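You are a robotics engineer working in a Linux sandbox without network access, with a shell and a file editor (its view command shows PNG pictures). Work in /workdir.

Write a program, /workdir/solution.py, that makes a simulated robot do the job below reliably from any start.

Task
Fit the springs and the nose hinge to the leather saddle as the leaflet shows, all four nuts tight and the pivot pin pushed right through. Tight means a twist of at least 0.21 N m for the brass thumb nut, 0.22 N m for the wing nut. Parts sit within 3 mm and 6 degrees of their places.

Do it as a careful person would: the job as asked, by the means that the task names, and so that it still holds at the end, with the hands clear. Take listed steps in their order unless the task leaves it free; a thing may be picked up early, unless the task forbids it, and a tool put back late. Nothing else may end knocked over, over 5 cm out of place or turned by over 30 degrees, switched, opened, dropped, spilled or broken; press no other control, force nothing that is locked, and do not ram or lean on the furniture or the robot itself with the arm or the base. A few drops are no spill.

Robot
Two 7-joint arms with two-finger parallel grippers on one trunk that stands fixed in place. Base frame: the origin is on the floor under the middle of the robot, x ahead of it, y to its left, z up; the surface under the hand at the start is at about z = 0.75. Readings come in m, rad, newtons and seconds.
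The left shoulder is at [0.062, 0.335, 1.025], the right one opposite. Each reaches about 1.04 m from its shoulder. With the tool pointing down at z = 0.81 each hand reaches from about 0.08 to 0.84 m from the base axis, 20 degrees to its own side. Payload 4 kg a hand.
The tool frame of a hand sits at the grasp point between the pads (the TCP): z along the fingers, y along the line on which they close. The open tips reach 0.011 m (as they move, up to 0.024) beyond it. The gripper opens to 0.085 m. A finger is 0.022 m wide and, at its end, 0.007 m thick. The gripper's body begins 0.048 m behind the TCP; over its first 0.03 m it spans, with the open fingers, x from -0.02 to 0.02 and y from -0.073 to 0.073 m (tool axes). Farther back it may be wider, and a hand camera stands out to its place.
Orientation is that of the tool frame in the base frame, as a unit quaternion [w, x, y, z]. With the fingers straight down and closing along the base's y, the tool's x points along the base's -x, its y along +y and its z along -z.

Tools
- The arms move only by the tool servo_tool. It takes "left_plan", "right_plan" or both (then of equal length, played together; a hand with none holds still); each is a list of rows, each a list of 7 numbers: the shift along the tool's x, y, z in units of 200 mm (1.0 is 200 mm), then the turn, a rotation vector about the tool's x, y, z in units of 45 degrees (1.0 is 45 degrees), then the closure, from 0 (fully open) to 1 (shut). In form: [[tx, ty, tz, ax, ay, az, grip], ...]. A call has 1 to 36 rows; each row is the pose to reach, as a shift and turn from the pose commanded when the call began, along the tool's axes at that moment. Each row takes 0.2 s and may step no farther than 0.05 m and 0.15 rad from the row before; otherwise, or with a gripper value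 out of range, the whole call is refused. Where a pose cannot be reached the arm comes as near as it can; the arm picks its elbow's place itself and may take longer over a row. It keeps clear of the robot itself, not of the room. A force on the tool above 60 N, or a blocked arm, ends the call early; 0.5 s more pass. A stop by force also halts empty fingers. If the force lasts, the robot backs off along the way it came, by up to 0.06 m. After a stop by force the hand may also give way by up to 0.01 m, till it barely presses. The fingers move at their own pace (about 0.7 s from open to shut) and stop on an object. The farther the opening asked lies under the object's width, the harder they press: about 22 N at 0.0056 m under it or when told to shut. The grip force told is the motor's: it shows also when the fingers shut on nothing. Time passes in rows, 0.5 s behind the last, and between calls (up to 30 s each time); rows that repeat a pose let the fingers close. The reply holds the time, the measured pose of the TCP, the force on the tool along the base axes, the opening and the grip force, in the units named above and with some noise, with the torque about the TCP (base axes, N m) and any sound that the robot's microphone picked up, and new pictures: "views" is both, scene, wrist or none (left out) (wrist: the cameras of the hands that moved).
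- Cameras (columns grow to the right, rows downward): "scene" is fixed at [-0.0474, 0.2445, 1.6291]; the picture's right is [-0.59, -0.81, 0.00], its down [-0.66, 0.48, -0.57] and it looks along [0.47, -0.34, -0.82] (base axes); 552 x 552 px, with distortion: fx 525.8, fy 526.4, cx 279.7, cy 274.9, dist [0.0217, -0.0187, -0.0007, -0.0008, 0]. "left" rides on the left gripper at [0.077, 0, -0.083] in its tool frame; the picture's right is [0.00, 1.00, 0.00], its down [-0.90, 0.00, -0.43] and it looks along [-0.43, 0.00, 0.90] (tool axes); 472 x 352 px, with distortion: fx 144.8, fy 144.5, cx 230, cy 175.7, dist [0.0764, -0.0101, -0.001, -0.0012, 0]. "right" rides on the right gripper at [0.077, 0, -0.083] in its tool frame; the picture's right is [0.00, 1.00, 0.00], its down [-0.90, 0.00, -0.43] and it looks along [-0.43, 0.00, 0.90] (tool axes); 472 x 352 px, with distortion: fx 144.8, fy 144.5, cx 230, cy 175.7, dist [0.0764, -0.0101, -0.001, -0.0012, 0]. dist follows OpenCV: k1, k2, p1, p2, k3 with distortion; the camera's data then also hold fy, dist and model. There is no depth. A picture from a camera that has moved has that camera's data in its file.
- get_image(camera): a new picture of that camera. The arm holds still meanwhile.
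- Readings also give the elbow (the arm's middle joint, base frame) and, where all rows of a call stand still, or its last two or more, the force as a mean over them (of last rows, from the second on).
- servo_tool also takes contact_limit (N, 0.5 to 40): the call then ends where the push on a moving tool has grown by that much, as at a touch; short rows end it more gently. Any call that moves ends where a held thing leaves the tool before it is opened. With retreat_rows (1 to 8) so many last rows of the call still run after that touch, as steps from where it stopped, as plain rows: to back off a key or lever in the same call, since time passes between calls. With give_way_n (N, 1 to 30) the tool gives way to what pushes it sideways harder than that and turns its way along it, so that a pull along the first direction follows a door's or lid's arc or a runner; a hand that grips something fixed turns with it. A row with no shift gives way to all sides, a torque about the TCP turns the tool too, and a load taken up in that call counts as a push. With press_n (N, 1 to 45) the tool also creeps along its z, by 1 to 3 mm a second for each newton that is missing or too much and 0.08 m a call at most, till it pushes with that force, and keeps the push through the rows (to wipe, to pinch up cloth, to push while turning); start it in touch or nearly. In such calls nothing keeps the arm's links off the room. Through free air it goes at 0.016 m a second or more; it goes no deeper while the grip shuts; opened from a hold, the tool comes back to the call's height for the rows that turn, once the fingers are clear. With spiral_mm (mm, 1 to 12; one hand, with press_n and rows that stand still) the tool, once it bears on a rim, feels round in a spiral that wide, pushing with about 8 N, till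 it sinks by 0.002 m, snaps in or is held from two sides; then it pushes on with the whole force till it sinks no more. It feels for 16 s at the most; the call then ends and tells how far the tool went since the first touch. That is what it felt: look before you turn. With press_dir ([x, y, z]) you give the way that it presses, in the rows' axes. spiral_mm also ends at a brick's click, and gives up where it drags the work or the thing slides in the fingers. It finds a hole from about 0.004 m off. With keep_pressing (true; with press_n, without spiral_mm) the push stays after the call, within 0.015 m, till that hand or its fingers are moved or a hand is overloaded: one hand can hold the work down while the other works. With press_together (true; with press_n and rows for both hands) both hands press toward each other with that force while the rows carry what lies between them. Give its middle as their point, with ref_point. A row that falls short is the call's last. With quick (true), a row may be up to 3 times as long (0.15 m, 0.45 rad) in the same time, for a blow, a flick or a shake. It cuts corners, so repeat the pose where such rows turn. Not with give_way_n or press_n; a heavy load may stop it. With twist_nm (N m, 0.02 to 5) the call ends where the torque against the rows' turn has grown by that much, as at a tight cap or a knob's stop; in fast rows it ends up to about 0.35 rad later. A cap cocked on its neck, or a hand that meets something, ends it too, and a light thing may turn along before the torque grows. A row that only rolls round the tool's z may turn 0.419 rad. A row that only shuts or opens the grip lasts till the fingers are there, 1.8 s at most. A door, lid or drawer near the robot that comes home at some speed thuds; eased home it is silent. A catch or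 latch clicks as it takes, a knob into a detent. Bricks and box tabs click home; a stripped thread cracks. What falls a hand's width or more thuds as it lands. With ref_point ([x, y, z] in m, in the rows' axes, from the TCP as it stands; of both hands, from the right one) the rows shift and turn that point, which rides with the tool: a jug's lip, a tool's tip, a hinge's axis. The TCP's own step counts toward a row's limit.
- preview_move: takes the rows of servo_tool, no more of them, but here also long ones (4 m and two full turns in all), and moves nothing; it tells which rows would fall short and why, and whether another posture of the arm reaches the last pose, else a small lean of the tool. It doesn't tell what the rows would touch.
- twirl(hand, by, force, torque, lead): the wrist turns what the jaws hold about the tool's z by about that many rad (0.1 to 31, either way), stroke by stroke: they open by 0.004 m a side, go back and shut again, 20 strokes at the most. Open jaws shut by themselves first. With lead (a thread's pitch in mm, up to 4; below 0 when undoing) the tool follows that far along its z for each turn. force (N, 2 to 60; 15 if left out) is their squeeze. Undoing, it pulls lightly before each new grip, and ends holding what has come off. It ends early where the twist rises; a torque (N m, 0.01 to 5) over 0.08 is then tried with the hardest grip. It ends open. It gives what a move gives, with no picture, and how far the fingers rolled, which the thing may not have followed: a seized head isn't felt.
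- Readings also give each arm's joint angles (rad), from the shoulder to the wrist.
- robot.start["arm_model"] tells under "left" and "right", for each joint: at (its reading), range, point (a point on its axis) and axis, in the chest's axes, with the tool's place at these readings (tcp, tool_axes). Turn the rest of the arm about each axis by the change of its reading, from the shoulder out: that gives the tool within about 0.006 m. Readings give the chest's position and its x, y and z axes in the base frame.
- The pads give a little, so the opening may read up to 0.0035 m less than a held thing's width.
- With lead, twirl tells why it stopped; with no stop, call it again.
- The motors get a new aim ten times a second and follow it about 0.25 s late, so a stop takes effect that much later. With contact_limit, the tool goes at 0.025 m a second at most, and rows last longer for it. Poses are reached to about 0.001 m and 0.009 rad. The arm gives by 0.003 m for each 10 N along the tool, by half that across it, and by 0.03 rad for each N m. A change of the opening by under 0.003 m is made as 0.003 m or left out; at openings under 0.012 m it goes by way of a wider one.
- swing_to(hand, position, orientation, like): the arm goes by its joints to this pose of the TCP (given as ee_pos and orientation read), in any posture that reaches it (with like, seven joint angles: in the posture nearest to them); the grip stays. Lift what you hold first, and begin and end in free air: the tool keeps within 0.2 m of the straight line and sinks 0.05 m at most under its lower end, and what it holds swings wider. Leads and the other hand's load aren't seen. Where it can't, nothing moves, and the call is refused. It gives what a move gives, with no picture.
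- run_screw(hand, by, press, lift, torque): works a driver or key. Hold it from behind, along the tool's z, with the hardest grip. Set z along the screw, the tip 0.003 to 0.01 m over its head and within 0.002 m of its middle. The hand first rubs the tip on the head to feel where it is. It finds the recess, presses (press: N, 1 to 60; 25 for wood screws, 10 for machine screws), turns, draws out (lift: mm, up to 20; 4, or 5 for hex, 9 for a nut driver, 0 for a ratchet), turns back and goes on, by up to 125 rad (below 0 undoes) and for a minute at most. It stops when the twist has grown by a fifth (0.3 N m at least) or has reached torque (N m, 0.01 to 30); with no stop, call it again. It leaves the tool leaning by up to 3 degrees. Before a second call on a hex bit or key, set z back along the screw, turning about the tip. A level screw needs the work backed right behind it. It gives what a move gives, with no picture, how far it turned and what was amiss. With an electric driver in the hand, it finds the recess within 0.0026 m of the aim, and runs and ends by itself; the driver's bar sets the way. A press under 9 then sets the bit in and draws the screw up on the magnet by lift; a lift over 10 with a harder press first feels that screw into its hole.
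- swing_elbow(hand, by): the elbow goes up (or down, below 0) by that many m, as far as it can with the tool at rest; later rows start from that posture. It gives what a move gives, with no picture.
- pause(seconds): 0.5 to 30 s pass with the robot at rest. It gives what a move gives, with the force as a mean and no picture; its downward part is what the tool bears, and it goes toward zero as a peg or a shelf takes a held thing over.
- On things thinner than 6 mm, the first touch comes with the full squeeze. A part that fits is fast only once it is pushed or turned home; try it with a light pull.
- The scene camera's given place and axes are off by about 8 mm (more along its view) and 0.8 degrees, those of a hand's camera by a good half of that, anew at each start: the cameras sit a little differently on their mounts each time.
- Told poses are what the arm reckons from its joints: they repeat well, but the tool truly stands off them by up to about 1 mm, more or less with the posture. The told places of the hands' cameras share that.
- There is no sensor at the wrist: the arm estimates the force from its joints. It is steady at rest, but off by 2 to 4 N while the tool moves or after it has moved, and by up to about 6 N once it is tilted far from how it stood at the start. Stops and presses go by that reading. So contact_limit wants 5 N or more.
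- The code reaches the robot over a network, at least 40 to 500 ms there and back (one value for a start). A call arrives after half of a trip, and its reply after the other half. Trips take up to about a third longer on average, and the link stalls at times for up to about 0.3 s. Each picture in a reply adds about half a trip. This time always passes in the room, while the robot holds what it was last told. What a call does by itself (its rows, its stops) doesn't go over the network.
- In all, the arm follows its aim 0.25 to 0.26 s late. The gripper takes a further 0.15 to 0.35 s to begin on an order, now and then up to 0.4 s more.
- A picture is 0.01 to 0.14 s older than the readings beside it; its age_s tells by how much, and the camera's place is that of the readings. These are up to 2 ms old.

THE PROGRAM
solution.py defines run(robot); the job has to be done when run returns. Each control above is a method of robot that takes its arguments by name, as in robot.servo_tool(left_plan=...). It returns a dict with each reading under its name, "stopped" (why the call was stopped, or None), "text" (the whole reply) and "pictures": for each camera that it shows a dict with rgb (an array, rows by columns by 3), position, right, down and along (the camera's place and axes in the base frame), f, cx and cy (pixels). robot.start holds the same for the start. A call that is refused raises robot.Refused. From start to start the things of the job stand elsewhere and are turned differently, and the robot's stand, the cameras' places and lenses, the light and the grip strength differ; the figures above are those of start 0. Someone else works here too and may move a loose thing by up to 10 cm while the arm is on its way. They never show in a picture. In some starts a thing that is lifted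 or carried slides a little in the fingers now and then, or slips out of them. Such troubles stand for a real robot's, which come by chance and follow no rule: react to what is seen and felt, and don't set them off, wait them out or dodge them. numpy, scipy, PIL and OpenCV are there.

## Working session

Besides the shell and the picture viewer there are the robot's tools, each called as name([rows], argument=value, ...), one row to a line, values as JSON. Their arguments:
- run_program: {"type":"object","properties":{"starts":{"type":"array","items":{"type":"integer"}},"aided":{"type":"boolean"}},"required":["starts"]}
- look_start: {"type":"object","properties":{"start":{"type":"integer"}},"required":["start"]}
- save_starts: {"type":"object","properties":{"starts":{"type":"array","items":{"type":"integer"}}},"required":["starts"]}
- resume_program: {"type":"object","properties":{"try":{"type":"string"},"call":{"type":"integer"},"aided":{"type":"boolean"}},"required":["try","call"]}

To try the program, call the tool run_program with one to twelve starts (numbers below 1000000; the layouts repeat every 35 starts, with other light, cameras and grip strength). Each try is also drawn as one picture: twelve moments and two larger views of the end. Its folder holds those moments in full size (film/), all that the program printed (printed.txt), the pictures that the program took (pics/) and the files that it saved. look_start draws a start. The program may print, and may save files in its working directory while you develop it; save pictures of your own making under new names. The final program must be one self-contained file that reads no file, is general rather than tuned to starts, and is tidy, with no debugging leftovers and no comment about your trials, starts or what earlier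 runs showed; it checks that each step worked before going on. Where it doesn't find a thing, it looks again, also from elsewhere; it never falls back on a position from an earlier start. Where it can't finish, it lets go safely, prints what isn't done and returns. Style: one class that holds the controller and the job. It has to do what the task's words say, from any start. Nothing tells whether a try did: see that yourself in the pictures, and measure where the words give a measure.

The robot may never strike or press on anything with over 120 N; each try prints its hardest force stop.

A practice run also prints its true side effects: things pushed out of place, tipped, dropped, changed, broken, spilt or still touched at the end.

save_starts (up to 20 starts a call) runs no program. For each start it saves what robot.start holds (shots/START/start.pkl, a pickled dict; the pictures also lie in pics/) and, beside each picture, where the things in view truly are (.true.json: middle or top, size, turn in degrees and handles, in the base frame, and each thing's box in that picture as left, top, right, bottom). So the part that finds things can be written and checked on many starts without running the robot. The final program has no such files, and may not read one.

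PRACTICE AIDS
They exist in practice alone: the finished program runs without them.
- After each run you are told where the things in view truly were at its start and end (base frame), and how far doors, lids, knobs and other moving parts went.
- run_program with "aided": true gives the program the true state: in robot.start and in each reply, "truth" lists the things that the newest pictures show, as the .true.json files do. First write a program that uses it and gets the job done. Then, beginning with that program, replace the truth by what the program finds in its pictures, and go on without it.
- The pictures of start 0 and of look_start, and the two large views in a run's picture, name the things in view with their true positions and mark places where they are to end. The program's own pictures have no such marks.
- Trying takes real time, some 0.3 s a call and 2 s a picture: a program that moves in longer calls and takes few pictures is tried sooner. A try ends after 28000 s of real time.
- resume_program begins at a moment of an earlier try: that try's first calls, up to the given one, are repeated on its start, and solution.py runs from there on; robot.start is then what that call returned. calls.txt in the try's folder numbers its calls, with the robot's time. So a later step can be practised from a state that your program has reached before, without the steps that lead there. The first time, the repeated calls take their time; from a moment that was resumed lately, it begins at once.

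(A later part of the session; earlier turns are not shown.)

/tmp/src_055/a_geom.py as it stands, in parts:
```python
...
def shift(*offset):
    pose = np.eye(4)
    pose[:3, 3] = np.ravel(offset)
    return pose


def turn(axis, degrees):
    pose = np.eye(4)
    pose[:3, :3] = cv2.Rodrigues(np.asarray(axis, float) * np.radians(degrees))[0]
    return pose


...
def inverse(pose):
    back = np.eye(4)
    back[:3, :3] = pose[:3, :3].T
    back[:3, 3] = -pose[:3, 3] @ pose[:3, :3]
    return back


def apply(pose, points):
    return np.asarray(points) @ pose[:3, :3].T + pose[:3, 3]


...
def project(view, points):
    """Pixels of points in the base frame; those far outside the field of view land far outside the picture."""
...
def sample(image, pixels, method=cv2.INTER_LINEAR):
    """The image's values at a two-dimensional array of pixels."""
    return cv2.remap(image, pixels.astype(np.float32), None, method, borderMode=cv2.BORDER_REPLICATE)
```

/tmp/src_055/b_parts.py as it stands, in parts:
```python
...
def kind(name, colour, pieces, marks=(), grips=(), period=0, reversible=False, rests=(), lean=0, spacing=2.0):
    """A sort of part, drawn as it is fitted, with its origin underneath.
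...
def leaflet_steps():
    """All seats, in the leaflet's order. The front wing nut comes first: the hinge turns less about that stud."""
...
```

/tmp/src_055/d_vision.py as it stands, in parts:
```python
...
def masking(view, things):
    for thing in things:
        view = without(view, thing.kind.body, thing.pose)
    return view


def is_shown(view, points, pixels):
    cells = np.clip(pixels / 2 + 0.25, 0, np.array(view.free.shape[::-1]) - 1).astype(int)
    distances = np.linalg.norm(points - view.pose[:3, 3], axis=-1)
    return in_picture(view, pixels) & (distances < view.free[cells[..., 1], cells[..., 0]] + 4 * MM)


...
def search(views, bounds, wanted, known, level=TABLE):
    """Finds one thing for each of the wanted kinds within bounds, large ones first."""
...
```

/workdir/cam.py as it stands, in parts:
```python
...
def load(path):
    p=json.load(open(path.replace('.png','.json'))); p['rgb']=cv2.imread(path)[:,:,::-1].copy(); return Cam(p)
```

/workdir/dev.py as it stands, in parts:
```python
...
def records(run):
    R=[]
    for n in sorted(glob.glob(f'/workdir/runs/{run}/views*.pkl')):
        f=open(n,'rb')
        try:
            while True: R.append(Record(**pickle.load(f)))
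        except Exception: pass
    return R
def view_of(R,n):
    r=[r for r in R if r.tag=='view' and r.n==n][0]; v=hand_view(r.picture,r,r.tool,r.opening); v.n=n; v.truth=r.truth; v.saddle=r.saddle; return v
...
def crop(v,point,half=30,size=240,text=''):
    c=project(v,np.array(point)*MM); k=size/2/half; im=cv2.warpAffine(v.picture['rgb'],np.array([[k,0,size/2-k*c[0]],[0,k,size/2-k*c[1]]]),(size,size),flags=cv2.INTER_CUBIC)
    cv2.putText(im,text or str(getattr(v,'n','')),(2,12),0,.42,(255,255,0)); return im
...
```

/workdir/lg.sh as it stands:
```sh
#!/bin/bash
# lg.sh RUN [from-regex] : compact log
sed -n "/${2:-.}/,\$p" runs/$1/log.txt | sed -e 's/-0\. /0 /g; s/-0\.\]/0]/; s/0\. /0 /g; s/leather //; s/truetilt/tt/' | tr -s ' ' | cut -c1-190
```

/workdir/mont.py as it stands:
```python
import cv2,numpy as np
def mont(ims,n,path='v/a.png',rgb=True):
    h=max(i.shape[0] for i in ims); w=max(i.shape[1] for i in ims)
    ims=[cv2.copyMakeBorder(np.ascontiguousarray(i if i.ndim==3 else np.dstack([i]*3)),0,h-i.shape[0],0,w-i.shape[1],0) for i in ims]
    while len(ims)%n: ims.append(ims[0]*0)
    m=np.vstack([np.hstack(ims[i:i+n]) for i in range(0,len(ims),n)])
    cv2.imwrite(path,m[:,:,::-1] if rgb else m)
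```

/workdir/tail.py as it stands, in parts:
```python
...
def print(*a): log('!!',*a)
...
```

```bash
cd /workdir; cat > /tmp/sc.py <<'E'
import glob,re,collections
import numpy as np
D=collections.defaultdict(list)
for d in sorted(glob.glob('/workdir/runs/04[69]_*')+glob.glob('/workdir/runs/05[05]_*')):
    try: L=open(d+'/log.txt').read().split('\n')
    except: continue
    seat=None; G=collections.OrderedDict()
    for l in L:
        m=re.search(r'SEAT (\d+)',l)
        if m: seat=int(m.group(1))
        m=re.search(r'fit is_seated ([\d.]+) \[(.*)\] pic (\d+)',l)
        if m: G.setdefault((seat,int(m.group(3))),[]).append((float(m.group(1)),[float(x) for x in m.group(2).split()]))
    seen=set()
    for (seat,pic),v in G.items():
        s,st=max(v); D[seat].append((s,st,d.split('start')[1],seat in seen)); seen.add(seat)
for k in sorted(D):
    v=sorted(x for x in D[k] if not x[3]); s=np.array([x[0] for x in v])
    print(k,len(v),'q',np.percentile(s,[10,25,50,90]).round(2),'low:',' '.join(f'{x[2]}:{x[0]:.2f}(z{x[1][2]:.1f})' for x in v[:7]))
    print('    z',np.percentile([x[1][2] for x in v],[0,10,50,90,100]).round(1),'lat',np.percentile([np.hypot(*x[1][:2]) for x in v],[50,90,100]).round(1),' later:',' '.join(f'{x[2]}:{x[0]:.2f}' for x in D[k] if x[3])[:200])
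E
python /tmp/sc.py; ./lg.sh 055_start196 'SEAT 8' | head -24; ./lg.sh 055_start179 'SEAT 8' | head -24
```

```text
0 48 q [0.31 0.33 0.38 0.46] low: 187:0.19(z2.3) 110:0.22(z-1.5) 18:0.29(z-0.9) 150:0.30(z-0.3) 193:0.31(z-0.9) 182:0.31(z0.2) 19:0.31(z0.1)
    z [-1.5 -1.2 -0.2  0.3  2.3] lat [0.6 1.2 1.6]  later: 
1 48 q [0.27 0.33 0.38 0.47] low: 154:0.17(z-0.8) 18:0.20(z-1.6) 26:0.21(z-1.1) 174:0.25(z-1.4) 193:0.26(z-0.8) 17:0.28(z-1.0) 145:0.28(z-0.1)
    z [-2.  -1.3 -0.1  0.6  1.5] lat [0.8 1.1 2. ]  later: 
2 48 q [0.13 0.14 0.16 0.2 ] low: 169:0.11(z1.9) 174:0.11(z2.0) 145:0.12(z0.6) 19:0.12(z1.4) 135:0.12(z-0.1) 187:0.13(z0.9) 182:0.13(z0.3)
    z [-0.6  0.1  1.2  2.2  3.6] lat [1.1 1.5 1.7]  later: 26:0.16 145:0.18 169:0.17 174:0.14
3 48 q [0.13 0.14 0.16 0.19] low: 193:0.11(z0.6) 150:0.11(z0.7) 141:0.11(z2.4) 17:0.12(z1.7) 26:0.12(z1.6) 110:0.13(z-0.8) 135:0.14(z1.0)
    z [-0.8  0.1  1.4  1.9  2.5] lat [1.2 1.7 2. ]  later: 17:0.15 127:0.17 141:0.17 150:0.15 193:0.18
4 48 q [0.47 0.57 0.6  0.64] low: 123:0.40(z-0.2) 193:0.44(z0.5) 174:0.44(z1.3) 179:0.44(z0.8) 16:0.46(z0.4) 184:0.48(z0.2) 169:0.49(z0.5)
    z [-0.8 -0.3  0.1  0.8  1.3] lat [1.2 1.5 1.7]  later: 
7 46 q [0.4  0.49 0.54 0.59] low: 193:0.34(z1.5) 16:0.34(z1.8) 123:0.35(z0.8) 154:0.37(z1.2) 178:0.39(z1.9) 187:0.40(z0.7) 27:0.43(z2.7)
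    z [-0.4 -0.   0.9  2.2  4. ] lat [1.2 2.1 2.4]  later: 20:0.51 27:0.43 110:0.44 134:0.41 139:0.55
8 44 q [0.34 0.37 0.4  0.46] low: 123:0.04(z-0.2) 134:0.31(z0.2) 16:0.33(z0.0) 145:0.34(z0.7) 169:0.34(z0.3) 178:0.35(z0.6) 159:0.36(z-0.0)
    z [-0.7 -0.3  0.2  0.8  1.1] lat [1.1 1.8 2.5]  later: 123:0.42
9 44 q [0.34 0.36 0.39 0.45] low: 145:0.26(z0.5) 150:0.31(z0.3) 162:0.33(z0.9) 196:0.33(z-0.2) 26:0.34(z-1.2) 137:0.34(z-1.3) 169:0.34(z0.0)
    z [-1.4 -1.1 -0.   0.9  1.5] lat [0.7 1.3 1.9]  later: 
10 43 q [0.31 0.37 0.39 0.47] low: 139:0.10(z-1.8) 174:0.22(z-0.9) 169:0.26(z1.0) 150:0.30(z-2.1) 25:0.31(z0.3) 137:0.31(z-0.4) 154:0.34(z-0.2)
    z [-3.  -2.2 -0.4  1.9  3.1] lat [0.7 1.6 2.1]  later: 16:0.48 139:0.48
11 43 q [0.33 0.37 0.44 0.53] low: 16:0.25(z1.9) 21:0.29(z1.1) 145:0.30(z0.6) 196:0.30(z-0.3) 141:0.33(z2.3) 127:0.33(z1.6) 174:0.33(z0.9)
    z [-0.4  0.   1.2  2.3  5.3] lat [1.1 1.9 2. ]  later: 134:0.33
12 43 q [0.3  0.34 0.39 0.44] low: 141:0.10(z3.4) 150:0.25(z2.6) 162:0.27(z2.2) 137:0.28(z0.8) 145:0.30(z0.5) 174:0.30(z1.2) 123:0.32(z1.9)
    z [-0.4  0.4  1.6  3.6  5.2] lat [0.9 1.7 2.6]  later: 16:0.29 21:0.32 24:0.32 25:0.33 26:0.20 127:0.28 137:0.23 137:0.38 139:0.36 141:0.36
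13 41 q [0.32 0.36 0.4  0.47] low: 184:0.26(z-1.0) 150:0.32(z-0.1) 162:0.32(z-0.2) 193:0.32(z-0.3) 21:0.32(z0.8) 174:0.33(z0.6) 19:0.34(z0.3)
    z [-1.  -0.7  0.2  1.3  2.7] lat [0.6 1.3 2. ]  later: 138:0.56
14 41 q [0.33 0.37 0.41 0.49] low: 137:0.28(z0.3) 145:0.29(z0.6) 169:0.31(z-0.8) 128:0.32(z0.2) 182:0.33(z2.4) 17:0.33(z-0.4) 193:0.33(z-0.8)
    z [-0.9 -0.8  0.3  1.5  2.6] lat [0.6 1.3 2. ]  later: 128:0.47
15 41 q [0.41 0.48 0.51 0.6 ] low: 193:0.35(z0.9) 178:0.36(z-0.7) 123:0.39(z0.5) 154:0.40(z0.7) 17:0.41(z0.5) 16:0.42(z1.5) 184:0.43(z0.9)
    z [-0.7  0.1  0.7  1.1  1.5] lat [0.5 0.9 1.1]  later: 
471 1025 SEAT 8 pivot pin through the clevis real 1491
482 1042 pinpoint pivot pin 0.55 [ 599.9 -284.6 780.2] tilt 90 roll -0 err[-2.1 -0.6 0.2] tt 6 pic 79
482 1042 plan pivot pin right seat tilt 0/15 cost 3 spare 14 fall 0 w17
487 1060 push take short -0.1 calls 1 [ 0.6 1.6 -0.5]
489 1063 held 16.8 26.7
493 1072 inhand [ 0.6 -0.7 0 0.4] pic 81
493 1072 saddle [0.7 0.1 0 ]
498 1092 push peck short 3.5 calls 4 [ 0 -0.3 -0.5]
505 1106 push push_pin short -0.5 calls 1 [-0.4 1.9 -1.3]
507 1112 push push_pin short 3.7 calls 2 [ 0.1 0.8 -0.6]
510 1114 fit is_seated 0.43 [-0.2 -0.6 -0.1 0.8 -0.1 0 ] pic 82
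510 1114 fit is_seated 0.10 [ 0.1 0 0.2 -0.2 -0.9 0 ] pic 82
510 1114 fit is_seated 0.14 [-0.3 -0.8 1.2 1.3 0.1 0 ] pic 82
510 1114 fit is_seated 0.10 [-0.1 -1.1 -1. -0.3 -0.4 0 ] pic 82
510 1114 SEAT 9 spring on the right long stud real 1562
521 1135 pinpoint spring 0.27 [650 184.2 767.8] tilt 90 roll 89 err[-1. 1.2 -1.2] tt 90 pic 85
521 1135 plan spring left seat tilt 50/40 cost 10 spare 14 fall 0 w38
530 1157 push take short -0.0 calls 1 [-0.5 1.3 -0.6]
532 1161 held 37.6 26.5
534 1163 refused swing_to [ 14. 18. -12. 116. -87. -22. 72.] [ 19. 55. -12. 38. -30 92. -67.]
535 1163 refused swing_to [ 14. 18. -12. 116. -87. -22. 72.] [ 17. 37. -12. 77. -58. 35. 2.]
536 1163 refused swing_to [ 14. 18. -12. 116. -87. -22. 72.] [ 16. 28. -12. 96. -73. 6. 37.]
542 1176 inhand [-0.6 -0.3 1. 2.5] pic 87
542 1176 saddle [-1.4 0 -0.1]
436 944 SEAT 8 pivot pin through the clevis real 1240
447 960 pinpoint pivot pin 0.51 [ 662.8 -241.2 778.8] tilt 90 roll 0 err[-0.2 -1.2 -1.2] tt 11 pic 71
447 960 plan pivot pin right seat tilt 0/15 cost 3 spare 14 fall 0 w17
452 976 push take short -0.3 calls 1 [0.8 1. 1.9]
454 979 held 16.9 33.4
458 986 inhand [ 0.4 -0.7 -0.8 0.7] pic 73
458 986 saddle [ 0.9 -0.3 0 ]
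462 1004 push peck short 3.8 calls 3 [-1. -6. 3.3]
469 1017 push push_pin short -0.2 calls 1 [1.1 0.6 1.9]
471 1024 push push_pin short 3.4 calls 2 [ 0.8 -0.4 2.7]
474 1026 fit is_seated 0.41 [ 0.1 -1.6 -0.4 1.1 0 -0.5] pic 74
474 1026 fit is_seated 0.09 [ 0.4 -1.8 0.6 0.5 -1. -0.6] pic 74
474 1026 fit is_seated 0.14 [ 0 -1.9 0.7 0.7 0.1 -0.2] pic 74
474 1026 fit is_seated 0.06 [ 0.1 -1.4 0.2 0.9 -0.1 -0.2] pic 74
474 1026 SEAT 9 spring on the right long stud real 1306
485 1045 pinpoint spring 0.28 [739.2 219.3 767.8] tilt 90 roll -89 err[-0.8 1.3 -1.2] tt 90 pic 77
485 1045 plan spring left seat tilt 50/40 cost 19 spare 14 fall 0 w38
492 1063 push take short 0.3 calls 1 [0.1 0.7 0.2]
494 1066 held 36.4 33.6
501 1080 inhand [ 0 0.8 -0.1 0.9] pic 79
501 1080 saddle [-1. 1.3 -0.1]
507 1109 push peck short 3.3 calls 5 [ 1. -0.2 4.6]
510 1112 fit is_seated 0.38 [ 0.3 0.2 -1. -1.2 0.8 0.7] pic 80
510 1112 fit is_seated 0.39 [-0.2 0.2 -0.8 -0.4 0.2 1.9] pic 80
```

```bash
cd /workdir && cat > /tmp/r2.py <<'E'
exec(open('/workdir/dev.py').read())
S=leaflet_steps(); ims=[]
ring=np.array([apply(turn(Z,d),np.array([r,0,11])*MM) for r in (5.7,7.2) for d in range(0,360,15)])
for d in sorted(glob.glob('runs/05[05]_*'))[:int(sys.argv[1])]:
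    run=d.split('/')[1]; R=records(run); out=[]
    Q=[r for r in R if r.tag=='is_seated' and r.kind in('leather washer','spacer') and r.guess[2,3]<.82 and len(r.pics)==1]
    for r in Q:
        v=view_of(R,r.pics[0]); k=int(abs(apply(inverse(v.saddle),r.guess[:3,3])[0]+.078)>.02)
        goal=v.saddle@S[2+k].pose; vm=masking(v,[Record(kind=WASHER,pose=v.saddle@S[k].pose)])
        f=fit(SPACER,goal,[vm],(1,1,2,3,3,3))
        P=apply(goal,ring)[None]; px=project(v,P); sh=is_shown(v,P,px); lea=sample(v.classes,px)[sh,2].mean(); st=sample(v.classes,px)[sh,1].mean()
        out.append(f"{r.kind[0]} {f.score:.2f} L{lea:3.0f} S{st:3.0f}")
        if len(ims)<48: ims.append(crop(v,goal[:3,3]/MM,22,170,run[9:]+' '+out[-1][:11]))
    print(run,' | '.join(out),flush=True)
mont(ims,8)
E
python /tmp/r2.py 24
```

```text
050_start140 l 0.04 L 40 S 40 | l 0.03 L 39 S 42 | s 0.18 L  0 S100 | s 0.21 L  0 S100
050_start141 l 0.03 L 33 S 39 | l 0.05 L 34 S 41 | s 0.14 L  0 S 99 | s 0.11 L  0 S 95
050_start145 l 0.03 L 40 S 36 | l 0.04 L 38 S 36 | s 0.12 L  0 S 99 | s 0.17 L  0 S 84
050_start148 l 0.03 L 40 S 36 | l 0.05 L 41 S 41 | s 0.22 L  0 S 88 | s 0.17 L  0 S 98
050_start150 l 0.04 L 16 S 47 | l 0.03 L 22 S 33 | s 0.20 L  0 S100 | s 0.11 L  0 S100
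050_start154 l 0.02 L 45 S 27 | l 0.02 L 32 S 43 | s 0.13 L  0 S100 | s 0.17 L  0 S100
050_start159 l 0.04 L 43 S 42 | l 0.04 L 53 S 34 | s 0.20 L  0 S 96 | s 0.17 L  0 S 99
050_start162 l 0.03 L 47 S 35 | l 0.03 L 29 S 43 | s 0.17 L  0 S 97 | s 0.16 L  0 S 97
050_start163 l 0.04 L 39 S 36 | l 0.03 L 33 S 40 | s 0.16 L  0 S100 | s 0.14 L  0 S 90
050_start169 l 0.04 L 33 S 44 | l 0.03 L 33 S 42 | s 0.11 L  0 S100 | s 0.17 L  0 S100
050_start171 l 0.03 L 31 S 43 | l 0.03 L 33 S 40 | s 0.24 L  0 S100 | s 0.14 L  0 S100
050_start174 l 0.04 L 40 S 46 | l 0.03 L 34 S 37 | s 0.11 L  0 S100 | s 0.27 L  0 S100
055_start177 l 0.04 L 44 S 34 | l 0.03 L 36 S 44 | s 0.18 L  0 S100 | s 0.18 L  0 S100
055_start178 l 0.03 L 37 S 43 | l 0.03 L 35 S 42 | s 0.18 L  0 S100 | s 0.16 L  0 S100
055_start179 l 0.05 L 43 S 37 | l 0.04 L 36 S 40 | s 0.16 L  0 S100 | s 0.15 L  0 S100
055_start181 l 0.03 L 57 S 31 | l 0.03 L 43 S 40 | s 0.19 L  0 S100 | s 0.18 L  0 S100
055_start182 l 0.03 L 33 S 48 | l 0.04 L 34 S 47 | s 0.13 L  0 S100 | s 0.15 L  0 S100
055_start184 l 0.03 L 45 S 38 | l 0.04 L 45 S 36 | s 0.18 L  0 S 99 | s 0.14 L  0 S100
055_start186 l 0.04 L 42 S 28 | l 0.04 L 41 S 40 | s 0.20 L  0 S100 | s 0.17 L  0 S100
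055_start187 l 0.05 L 77 S 16 | l 0.05 L 46 S 15 | s 0.13 L  0 S 76 | s 0.19 L  0 S 87
055_start188 l 0.03 L 49 S 38 | l 0.04 L 48 S 38 | s 0.20 L  0 S100 | s 0.15 L  0 S 99
055_start190 l 0.05 L 39 S 38 | l 0.04 L 49 S 35 | s 0.15 L  0 S100 | s 0.16 L  0 S100
055_start193 l 0.05 L 36 S 31 | l 0.04 L 40 S 38 | s 0.17 L  0 S 96 | s 0.11 L  0 S 92
055_start196 l 0.03 L 48 S 41 | l 0.03 L 42 S 34 | s 0.14 L  0 S100 | s 0.15 L  0 S100
```

View /workdir/v/a.png

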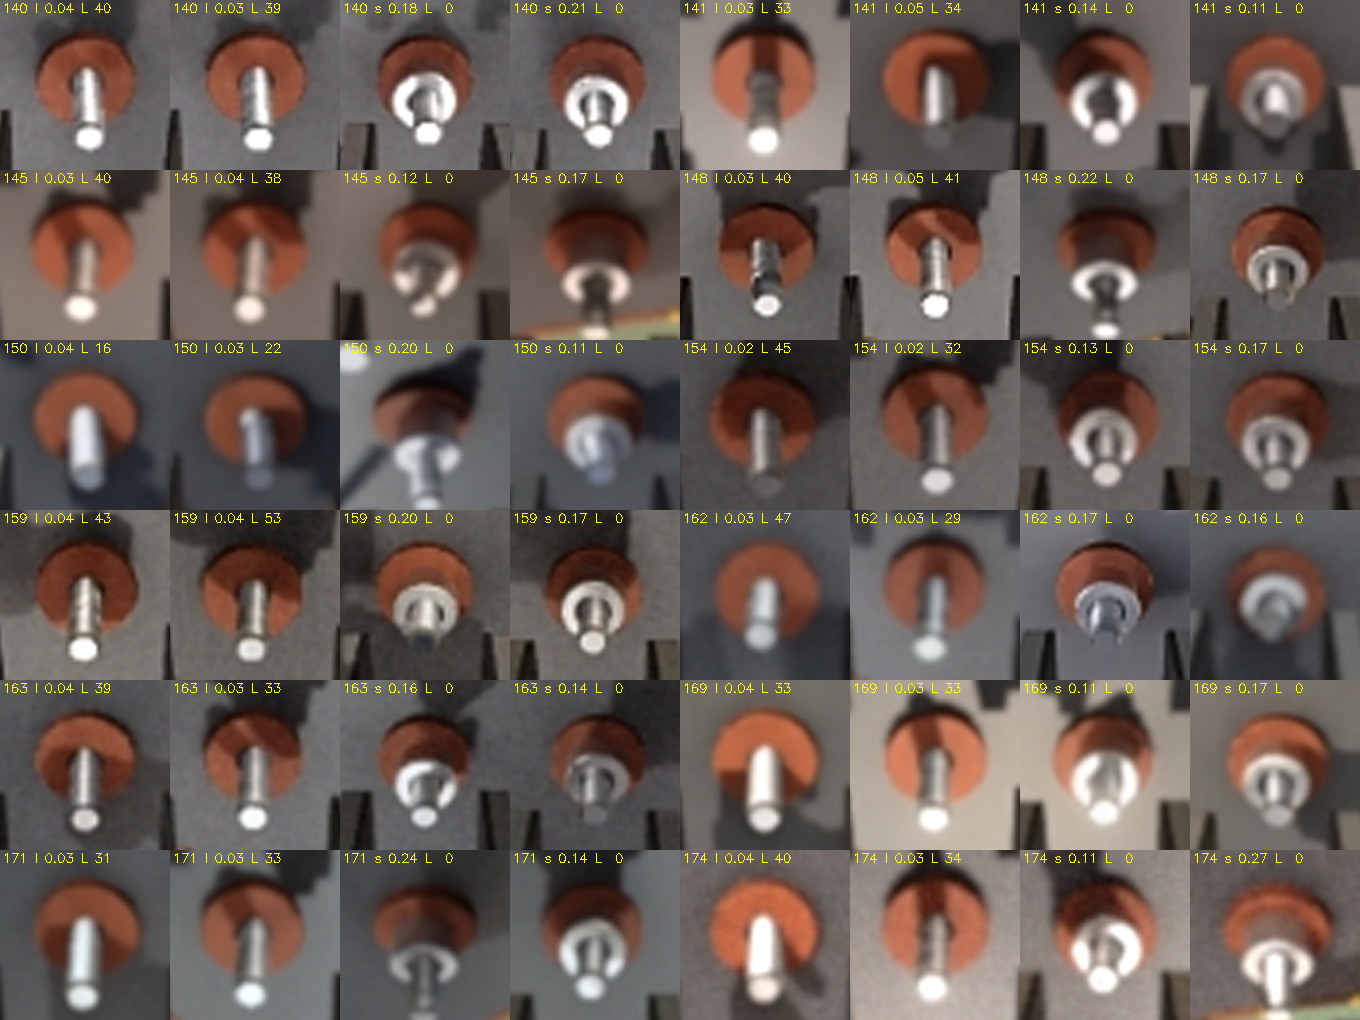

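```bash
cd /workdir && cat > /tmp/r3.py <<'E'
exec(open('/workdir/dev.py').read())
ims=[]
for d in sorted(glob.glob('runs/055_*')):
    run=d.split('/')[1]; R=records(run); out=[]; last=None
    n0=[r for r in R if r.tag=='is_seated' and r.kind=='pivot pin'][0].pics[0]
    for r in R:
        if r.tag=='view' and r.n>=n0:
            T={t['name']:t for t in r.truth}
            if all(k in T for k in('pivot pin','pivot block','nose hinge')):
                h=T['nose hinge']; yaw=[v for k,v in h.items() if 'turn' in k][0]
                H=shift(np.array(h['centre']))@turn(Z,yaw)
                s=tuple((apply(inverse(H),np.array(T[k]['centre']))*1e3).round(0).tolist() for k in('pivot pin','pivot block'))
                if s!=last: out.append(f'{r.n}:{yaw} {s[0][:2]} {s[1][:2]}')
                last=s
    print(run,out[:2],out[-1:],flush=True)
    v=view_of(R,n0); ims.append(crop(v,apply(v.saddle,np.array([-188,-8,80])*MM)/MM,50,330,run))
mont(ims,4)
E
python /tmp/r3.py
```

```text
Traceback (most recent call last):
  File "/tmp/r3.py", line 10, in <module>
    h=T['nose hinge']; yaw=[v for k,v in h.items() if 'turn' in k][0]
                           ~~~~~~~~~~~~~~~~~~~~~~~~~~~~~~~~~~~~~~~^^^
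IndexError: list index out of range
```

View /workdir/v/a.png

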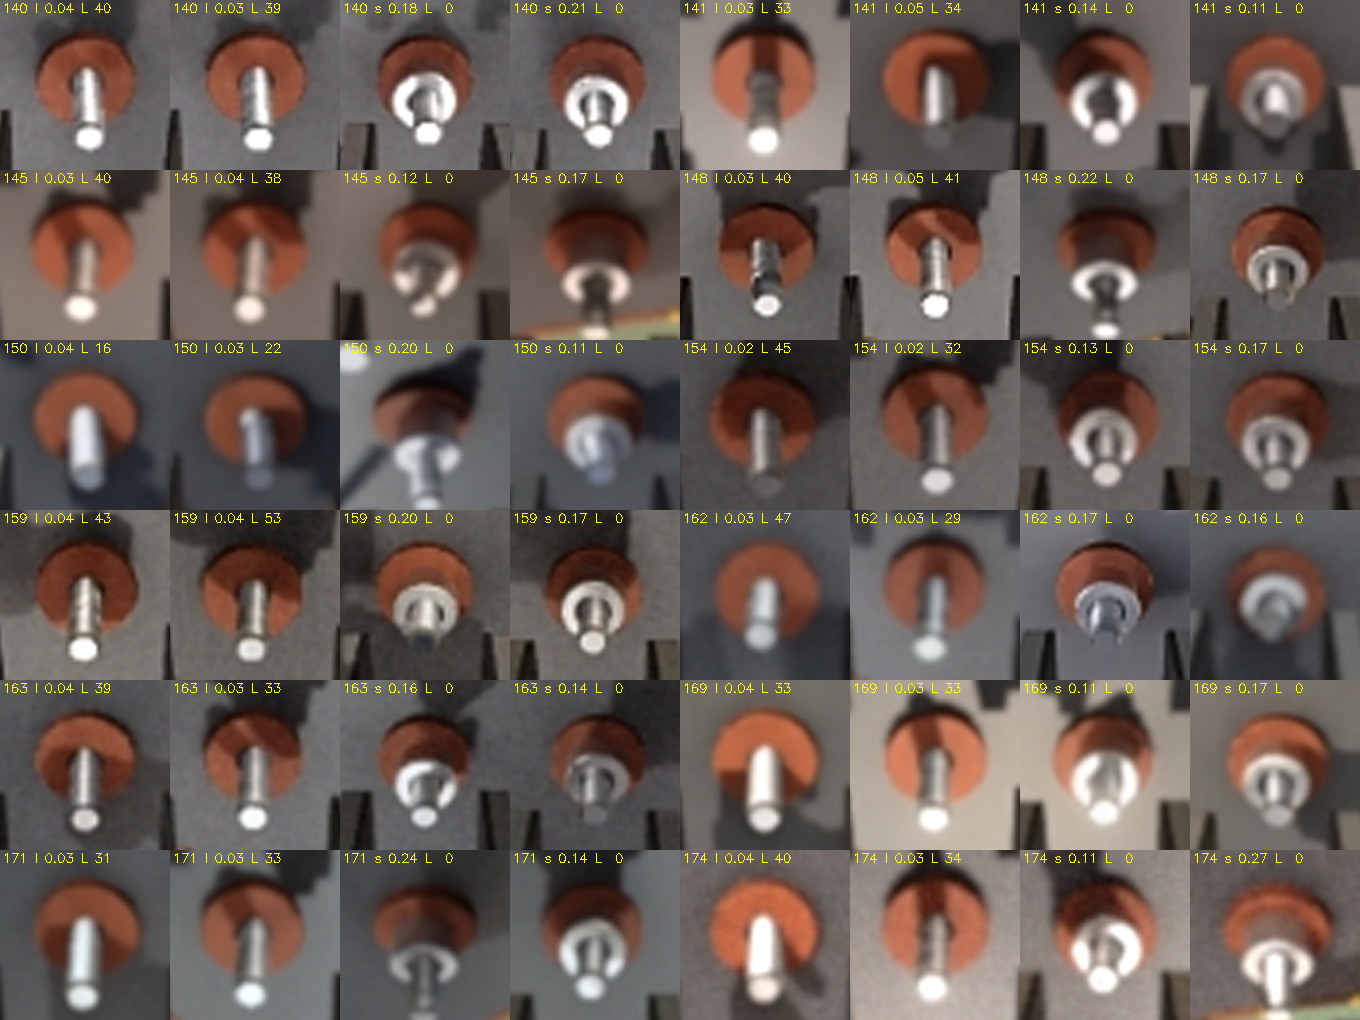

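```bash
cd /workdir && sed -i "s/yaw=\[v for k,v in h.items() if 'turn' in k\]\[0\]/yaw=h['yaw']/" /tmp/r3.py && python /tmp/r3.py 2>&1 | tail -14 || true; python - <<'E'
import json,glob
print([t for t in json.load(open(glob.glob('/workdir/shots/0/pics/*scene*.true.json')[0])) if 'hinge' in str(t)][-1:])
E
```

```text
055_start177 ['89:-91.0 [5.0, -55.0] [-1.0, -55.0]'] ['89:-91.0 [5.0, -55.0] [-1.0, -55.0]']
055_start178 ['79:-92.0 [5.0, -55.0] [-0.0, -55.0]', '85:-92.0 [5.0, -55.0] [-0.0, -55.0]'] ['132:-92.0 [5.0, -56.0] [-0.0, -55.0]']
055_start179 ['74:-91.0 [5.0, -55.0] [-0.0, -56.0]', '101:-91.0 [7.0, -56.0] [-0.0, -56.0]'] ['101:-91.0 [7.0, -56.0] [-0.0, -56.0]']
055_start181 ['79:-91.0 [5.0, -55.0] [-1.0, -55.0]'] ['79:-91.0 [5.0, -55.0] [-1.0, -55.0]']
055_start182 ['97:-91.0 [5.0, -56.0] [-1.0, -56.0]', '157:-91.0 [5.0, -56.0] [-1.0, -55.0]'] ['157:-91.0 [5.0, -56.0] [-1.0, -55.0]']
055_start184 ['79:-91.0 [5.0, -56.0] [-1.0, -55.0]', '91:-91.0 [5.0, -56.0] [-1.0, -55.0]'] ['91:-91.0 [5.0, -56.0] [-1.0, -55.0]']
055_start186 ['89:-91.0 [5.0, -55.0] [-0.0, -55.0]', '137:-91.0 [5.0, -55.0] [-0.0, -55.0]'] ['137:-91.0 [5.0, -55.0] [-0.0, -55.0]']
055_start187 ['77:-90.0 [5.0, -56.0] [0.0, -55.0]', '125:-90.0 [5.0, -56.0] [0.0, -56.0]'] ['125:-90.0 [5.0, -56.0] [0.0, -56.0]']
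055_start188 ['93:-90.0 [5.0, -55.0] [-0.0, -55.0]', '117:-90.0 [5.0, -55.0] [-0.0, -55.0]'] ['158:-90.0 [5.0, -56.0] [-0.0, -56.0]']
055_start190 ['100:-91.0 [4.0, -55.0] [-1.0, -55.0]', '112:-91.0 [5.0, -55.0] [-1.0, -55.0]'] ['148:-91.0 [5.0, -56.0] [-1.0, -56.0]']
055_start193 ['86:-92.0 [5.0, -56.0] [-1.0, -56.0]'] ['86:-92.0 [5.0, -56.0] [-1.0, -56.0]']
055_start196 ['82:-91.0 [6.0, -56.0] [1.0, -56.0]', '88:-91.0 [8.0, -56.0] [1.0, -56.0]'] ['88:-91.0 [8.0, -56.0] [1.0, -56.0]']
[]
```

View /workdir/v/a.png

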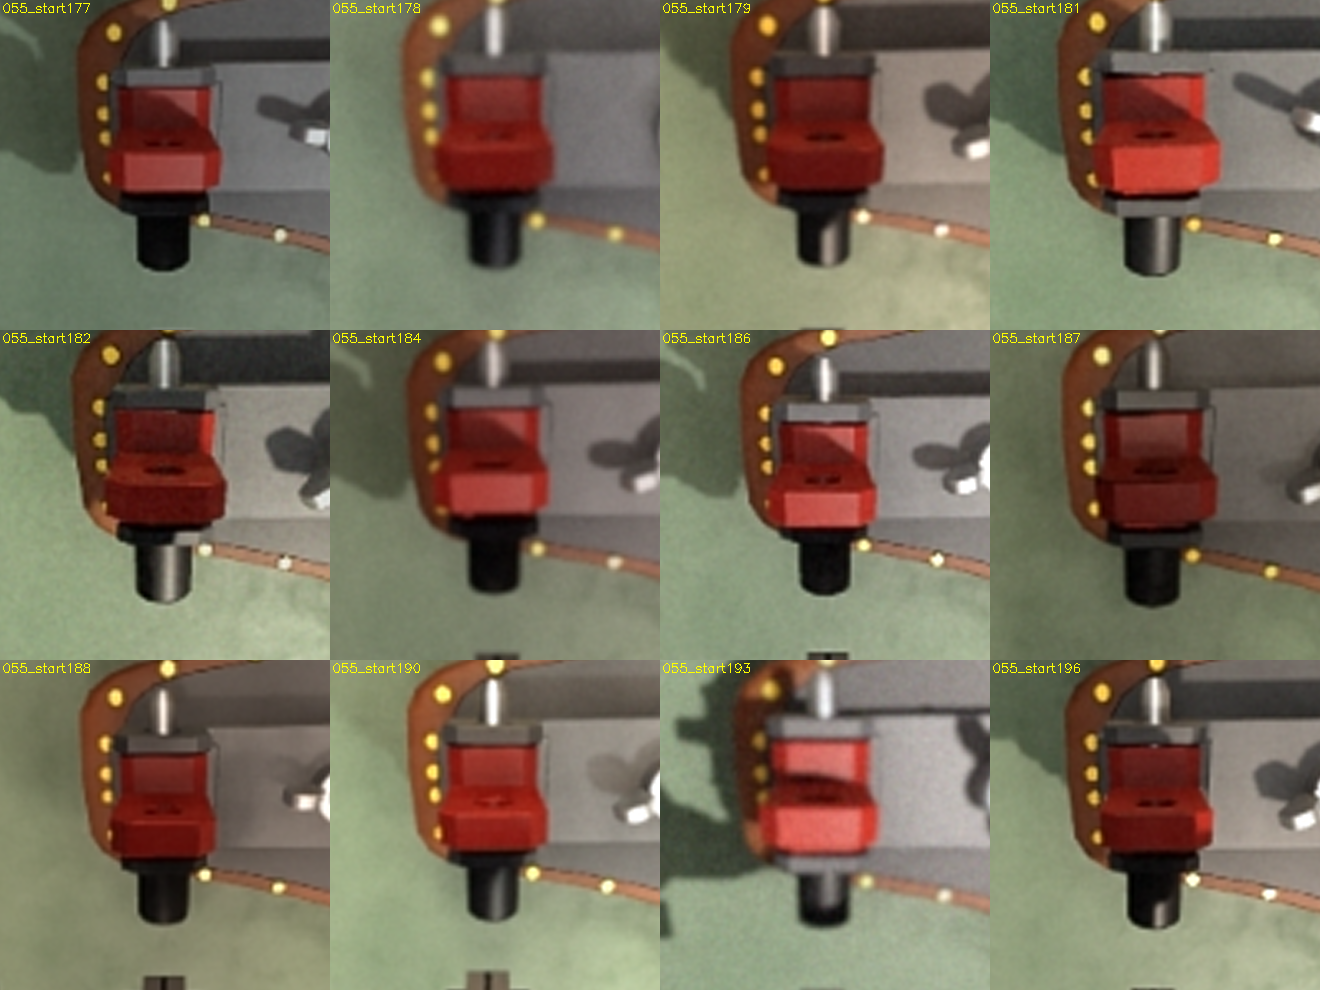

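```bash
cd /workdir && cat > /tmp/r4.py <<'E'
exec(open('/workdir/dev.py').read())
for d in sorted(glob.glob('runs/04[69]_*')+glob.glob('runs/05[05]_*')):
    run=d.split('/')[1]; R=records(run); out=[]; last=None
    Q=[r for r in R if r.tag=='is_seated' and r.kind=='pivot pin']
    if not Q: continue
    n0=Q[0].pics[0]; prev=None
    for r in R:
        if r.tag=='view' and r.n>=n0:
            T={t['name']:t for t in r.truth}
            if all(k in T for k in('pivot pin','pivot block','nose hinge')):
                h=T['nose hinge']; H=shift(np.array(h['centre']))@turn(Z,h['yaw'])
                s=round(apply(inverse(H),np.array(T['pivot pin']['centre']))[0]*1e3)
                if s!=last: out.append(f"[{prev}-{r.n}] {s} t{T['pivot pin'].get('tilt')} z{T['pivot pin']['centre'][2]} bt{T['pivot block'].get('tilt')}")
                last=s; prev=r.n
    if len(out)>1 or last!=5: print(run,' '.join(out),flush=True)
E
python /tmp/r4.py; ./lg.sh 055_start196 'SEAT 9' | head -22
```

```text
050_start140 [None-79] 5 t11 z0.828 bt0 [137-138] 6 t11 z0.828 bt0
050_start141 [None-131] 6 t11 z0.828 bt0 [174-175] 5 t11 z0.828 bt0 [195-196] 6 t11 z0.828 bt0 [207-208] 4 t11 z0.828 bt0
050_start154 [None-79] 6 t33 z0.829 bt0
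050_start162 [None-74] 6 t11 z0.828 bt0 [94-95] 5 t11 z0.828 bt0 [129-130] 6 t11 z0.828 bt0
050_start174 [None-82] 6 t18 z0.829 bt0 [129-130] 5 t11 z0.828 bt0
055_start179 [None-74] 5 t33 z0.828 bt0 [100-101] 7 t34 z0.829 bt0
055_start190 [None-100] 4 t33 z0.828 bt0 [111-112] 5 t33 z0.828 bt0
055_start196 [None-82] 6 t33 z0.828 bt0 [87-88] 8 t34 z0.829 bt0
510 1114 SEAT 9 spring on the right long stud real 1562
521 1135 pinpoint spring 0.27 [650 184.2 767.8] tilt 90 roll 89 err[-1. 1.2 -1.2] tt 90 pic 85
521 1135 plan spring left seat tilt 50/40 cost 10 spare 14 fall 0 w38
530 1157 push take short -0.0 calls 1 [-0.5 1.3 -0.6]
532 1161 held 37.6 26.5
534 1163 refused swing_to [ 14. 18. -12. 116. -87. -22. 72.] [ 19. 55. -12. 38. -30 92. -67.]
535 1163 refused swing_to [ 14. 18. -12. 116. -87. -22. 72.] [ 17. 37. -12. 77. -58. 35. 2.]
536 1163 refused swing_to [ 14. 18. -12. 116. -87. -22. 72.] [ 16. 28. -12. 96. -73. 6. 37.]
542 1176 inhand [-0.6 -0.3 1. 2.5] pic 87
542 1176 saddle [-1.4 0 -0.1]
548 1207 push peck short 4.6 calls 5 [-0.8 -1.5 1.4]
552 1213 push peck short 4.7 calls 2 [-3.3 0.9 2. ]
556 1218 push peck short 4.9 calls 2 [-2.4 0.9 0.3]
560 1224 push peck short 4.8 calls 2 [-1.8 -0.3 0.2]
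564 1230 push peck short 4.8 calls 2 [ 0.1 -0.5 1.6]
568 1236 push peck short 4.6 calls 2 [-1.2 -0.6 0 ]
572 1242 push peck short 4.5 calls 2 [-1.2 -0.2 0.6]
575 1245 fit is_seated 0.33 [ 0.5 -0.1 -0.2 -0.5 1. 0.4] pic 88
575 1245 fit is_seated 0.24 [-0.9 0.6 -0.6 -0.6 -0.6 -1.1] pic 88
575 1245 fit is_seated 0.32 [ 0 0.5 -0.1 -1.1 0.1 -0.5] pic 88
575 1245 fit is_seated 0.31 [ 0.3 0.1 -0.1 0 0.4 -0.4] pic 88
575 1245 SEAT 10 spring on the left long stud real 1698
```

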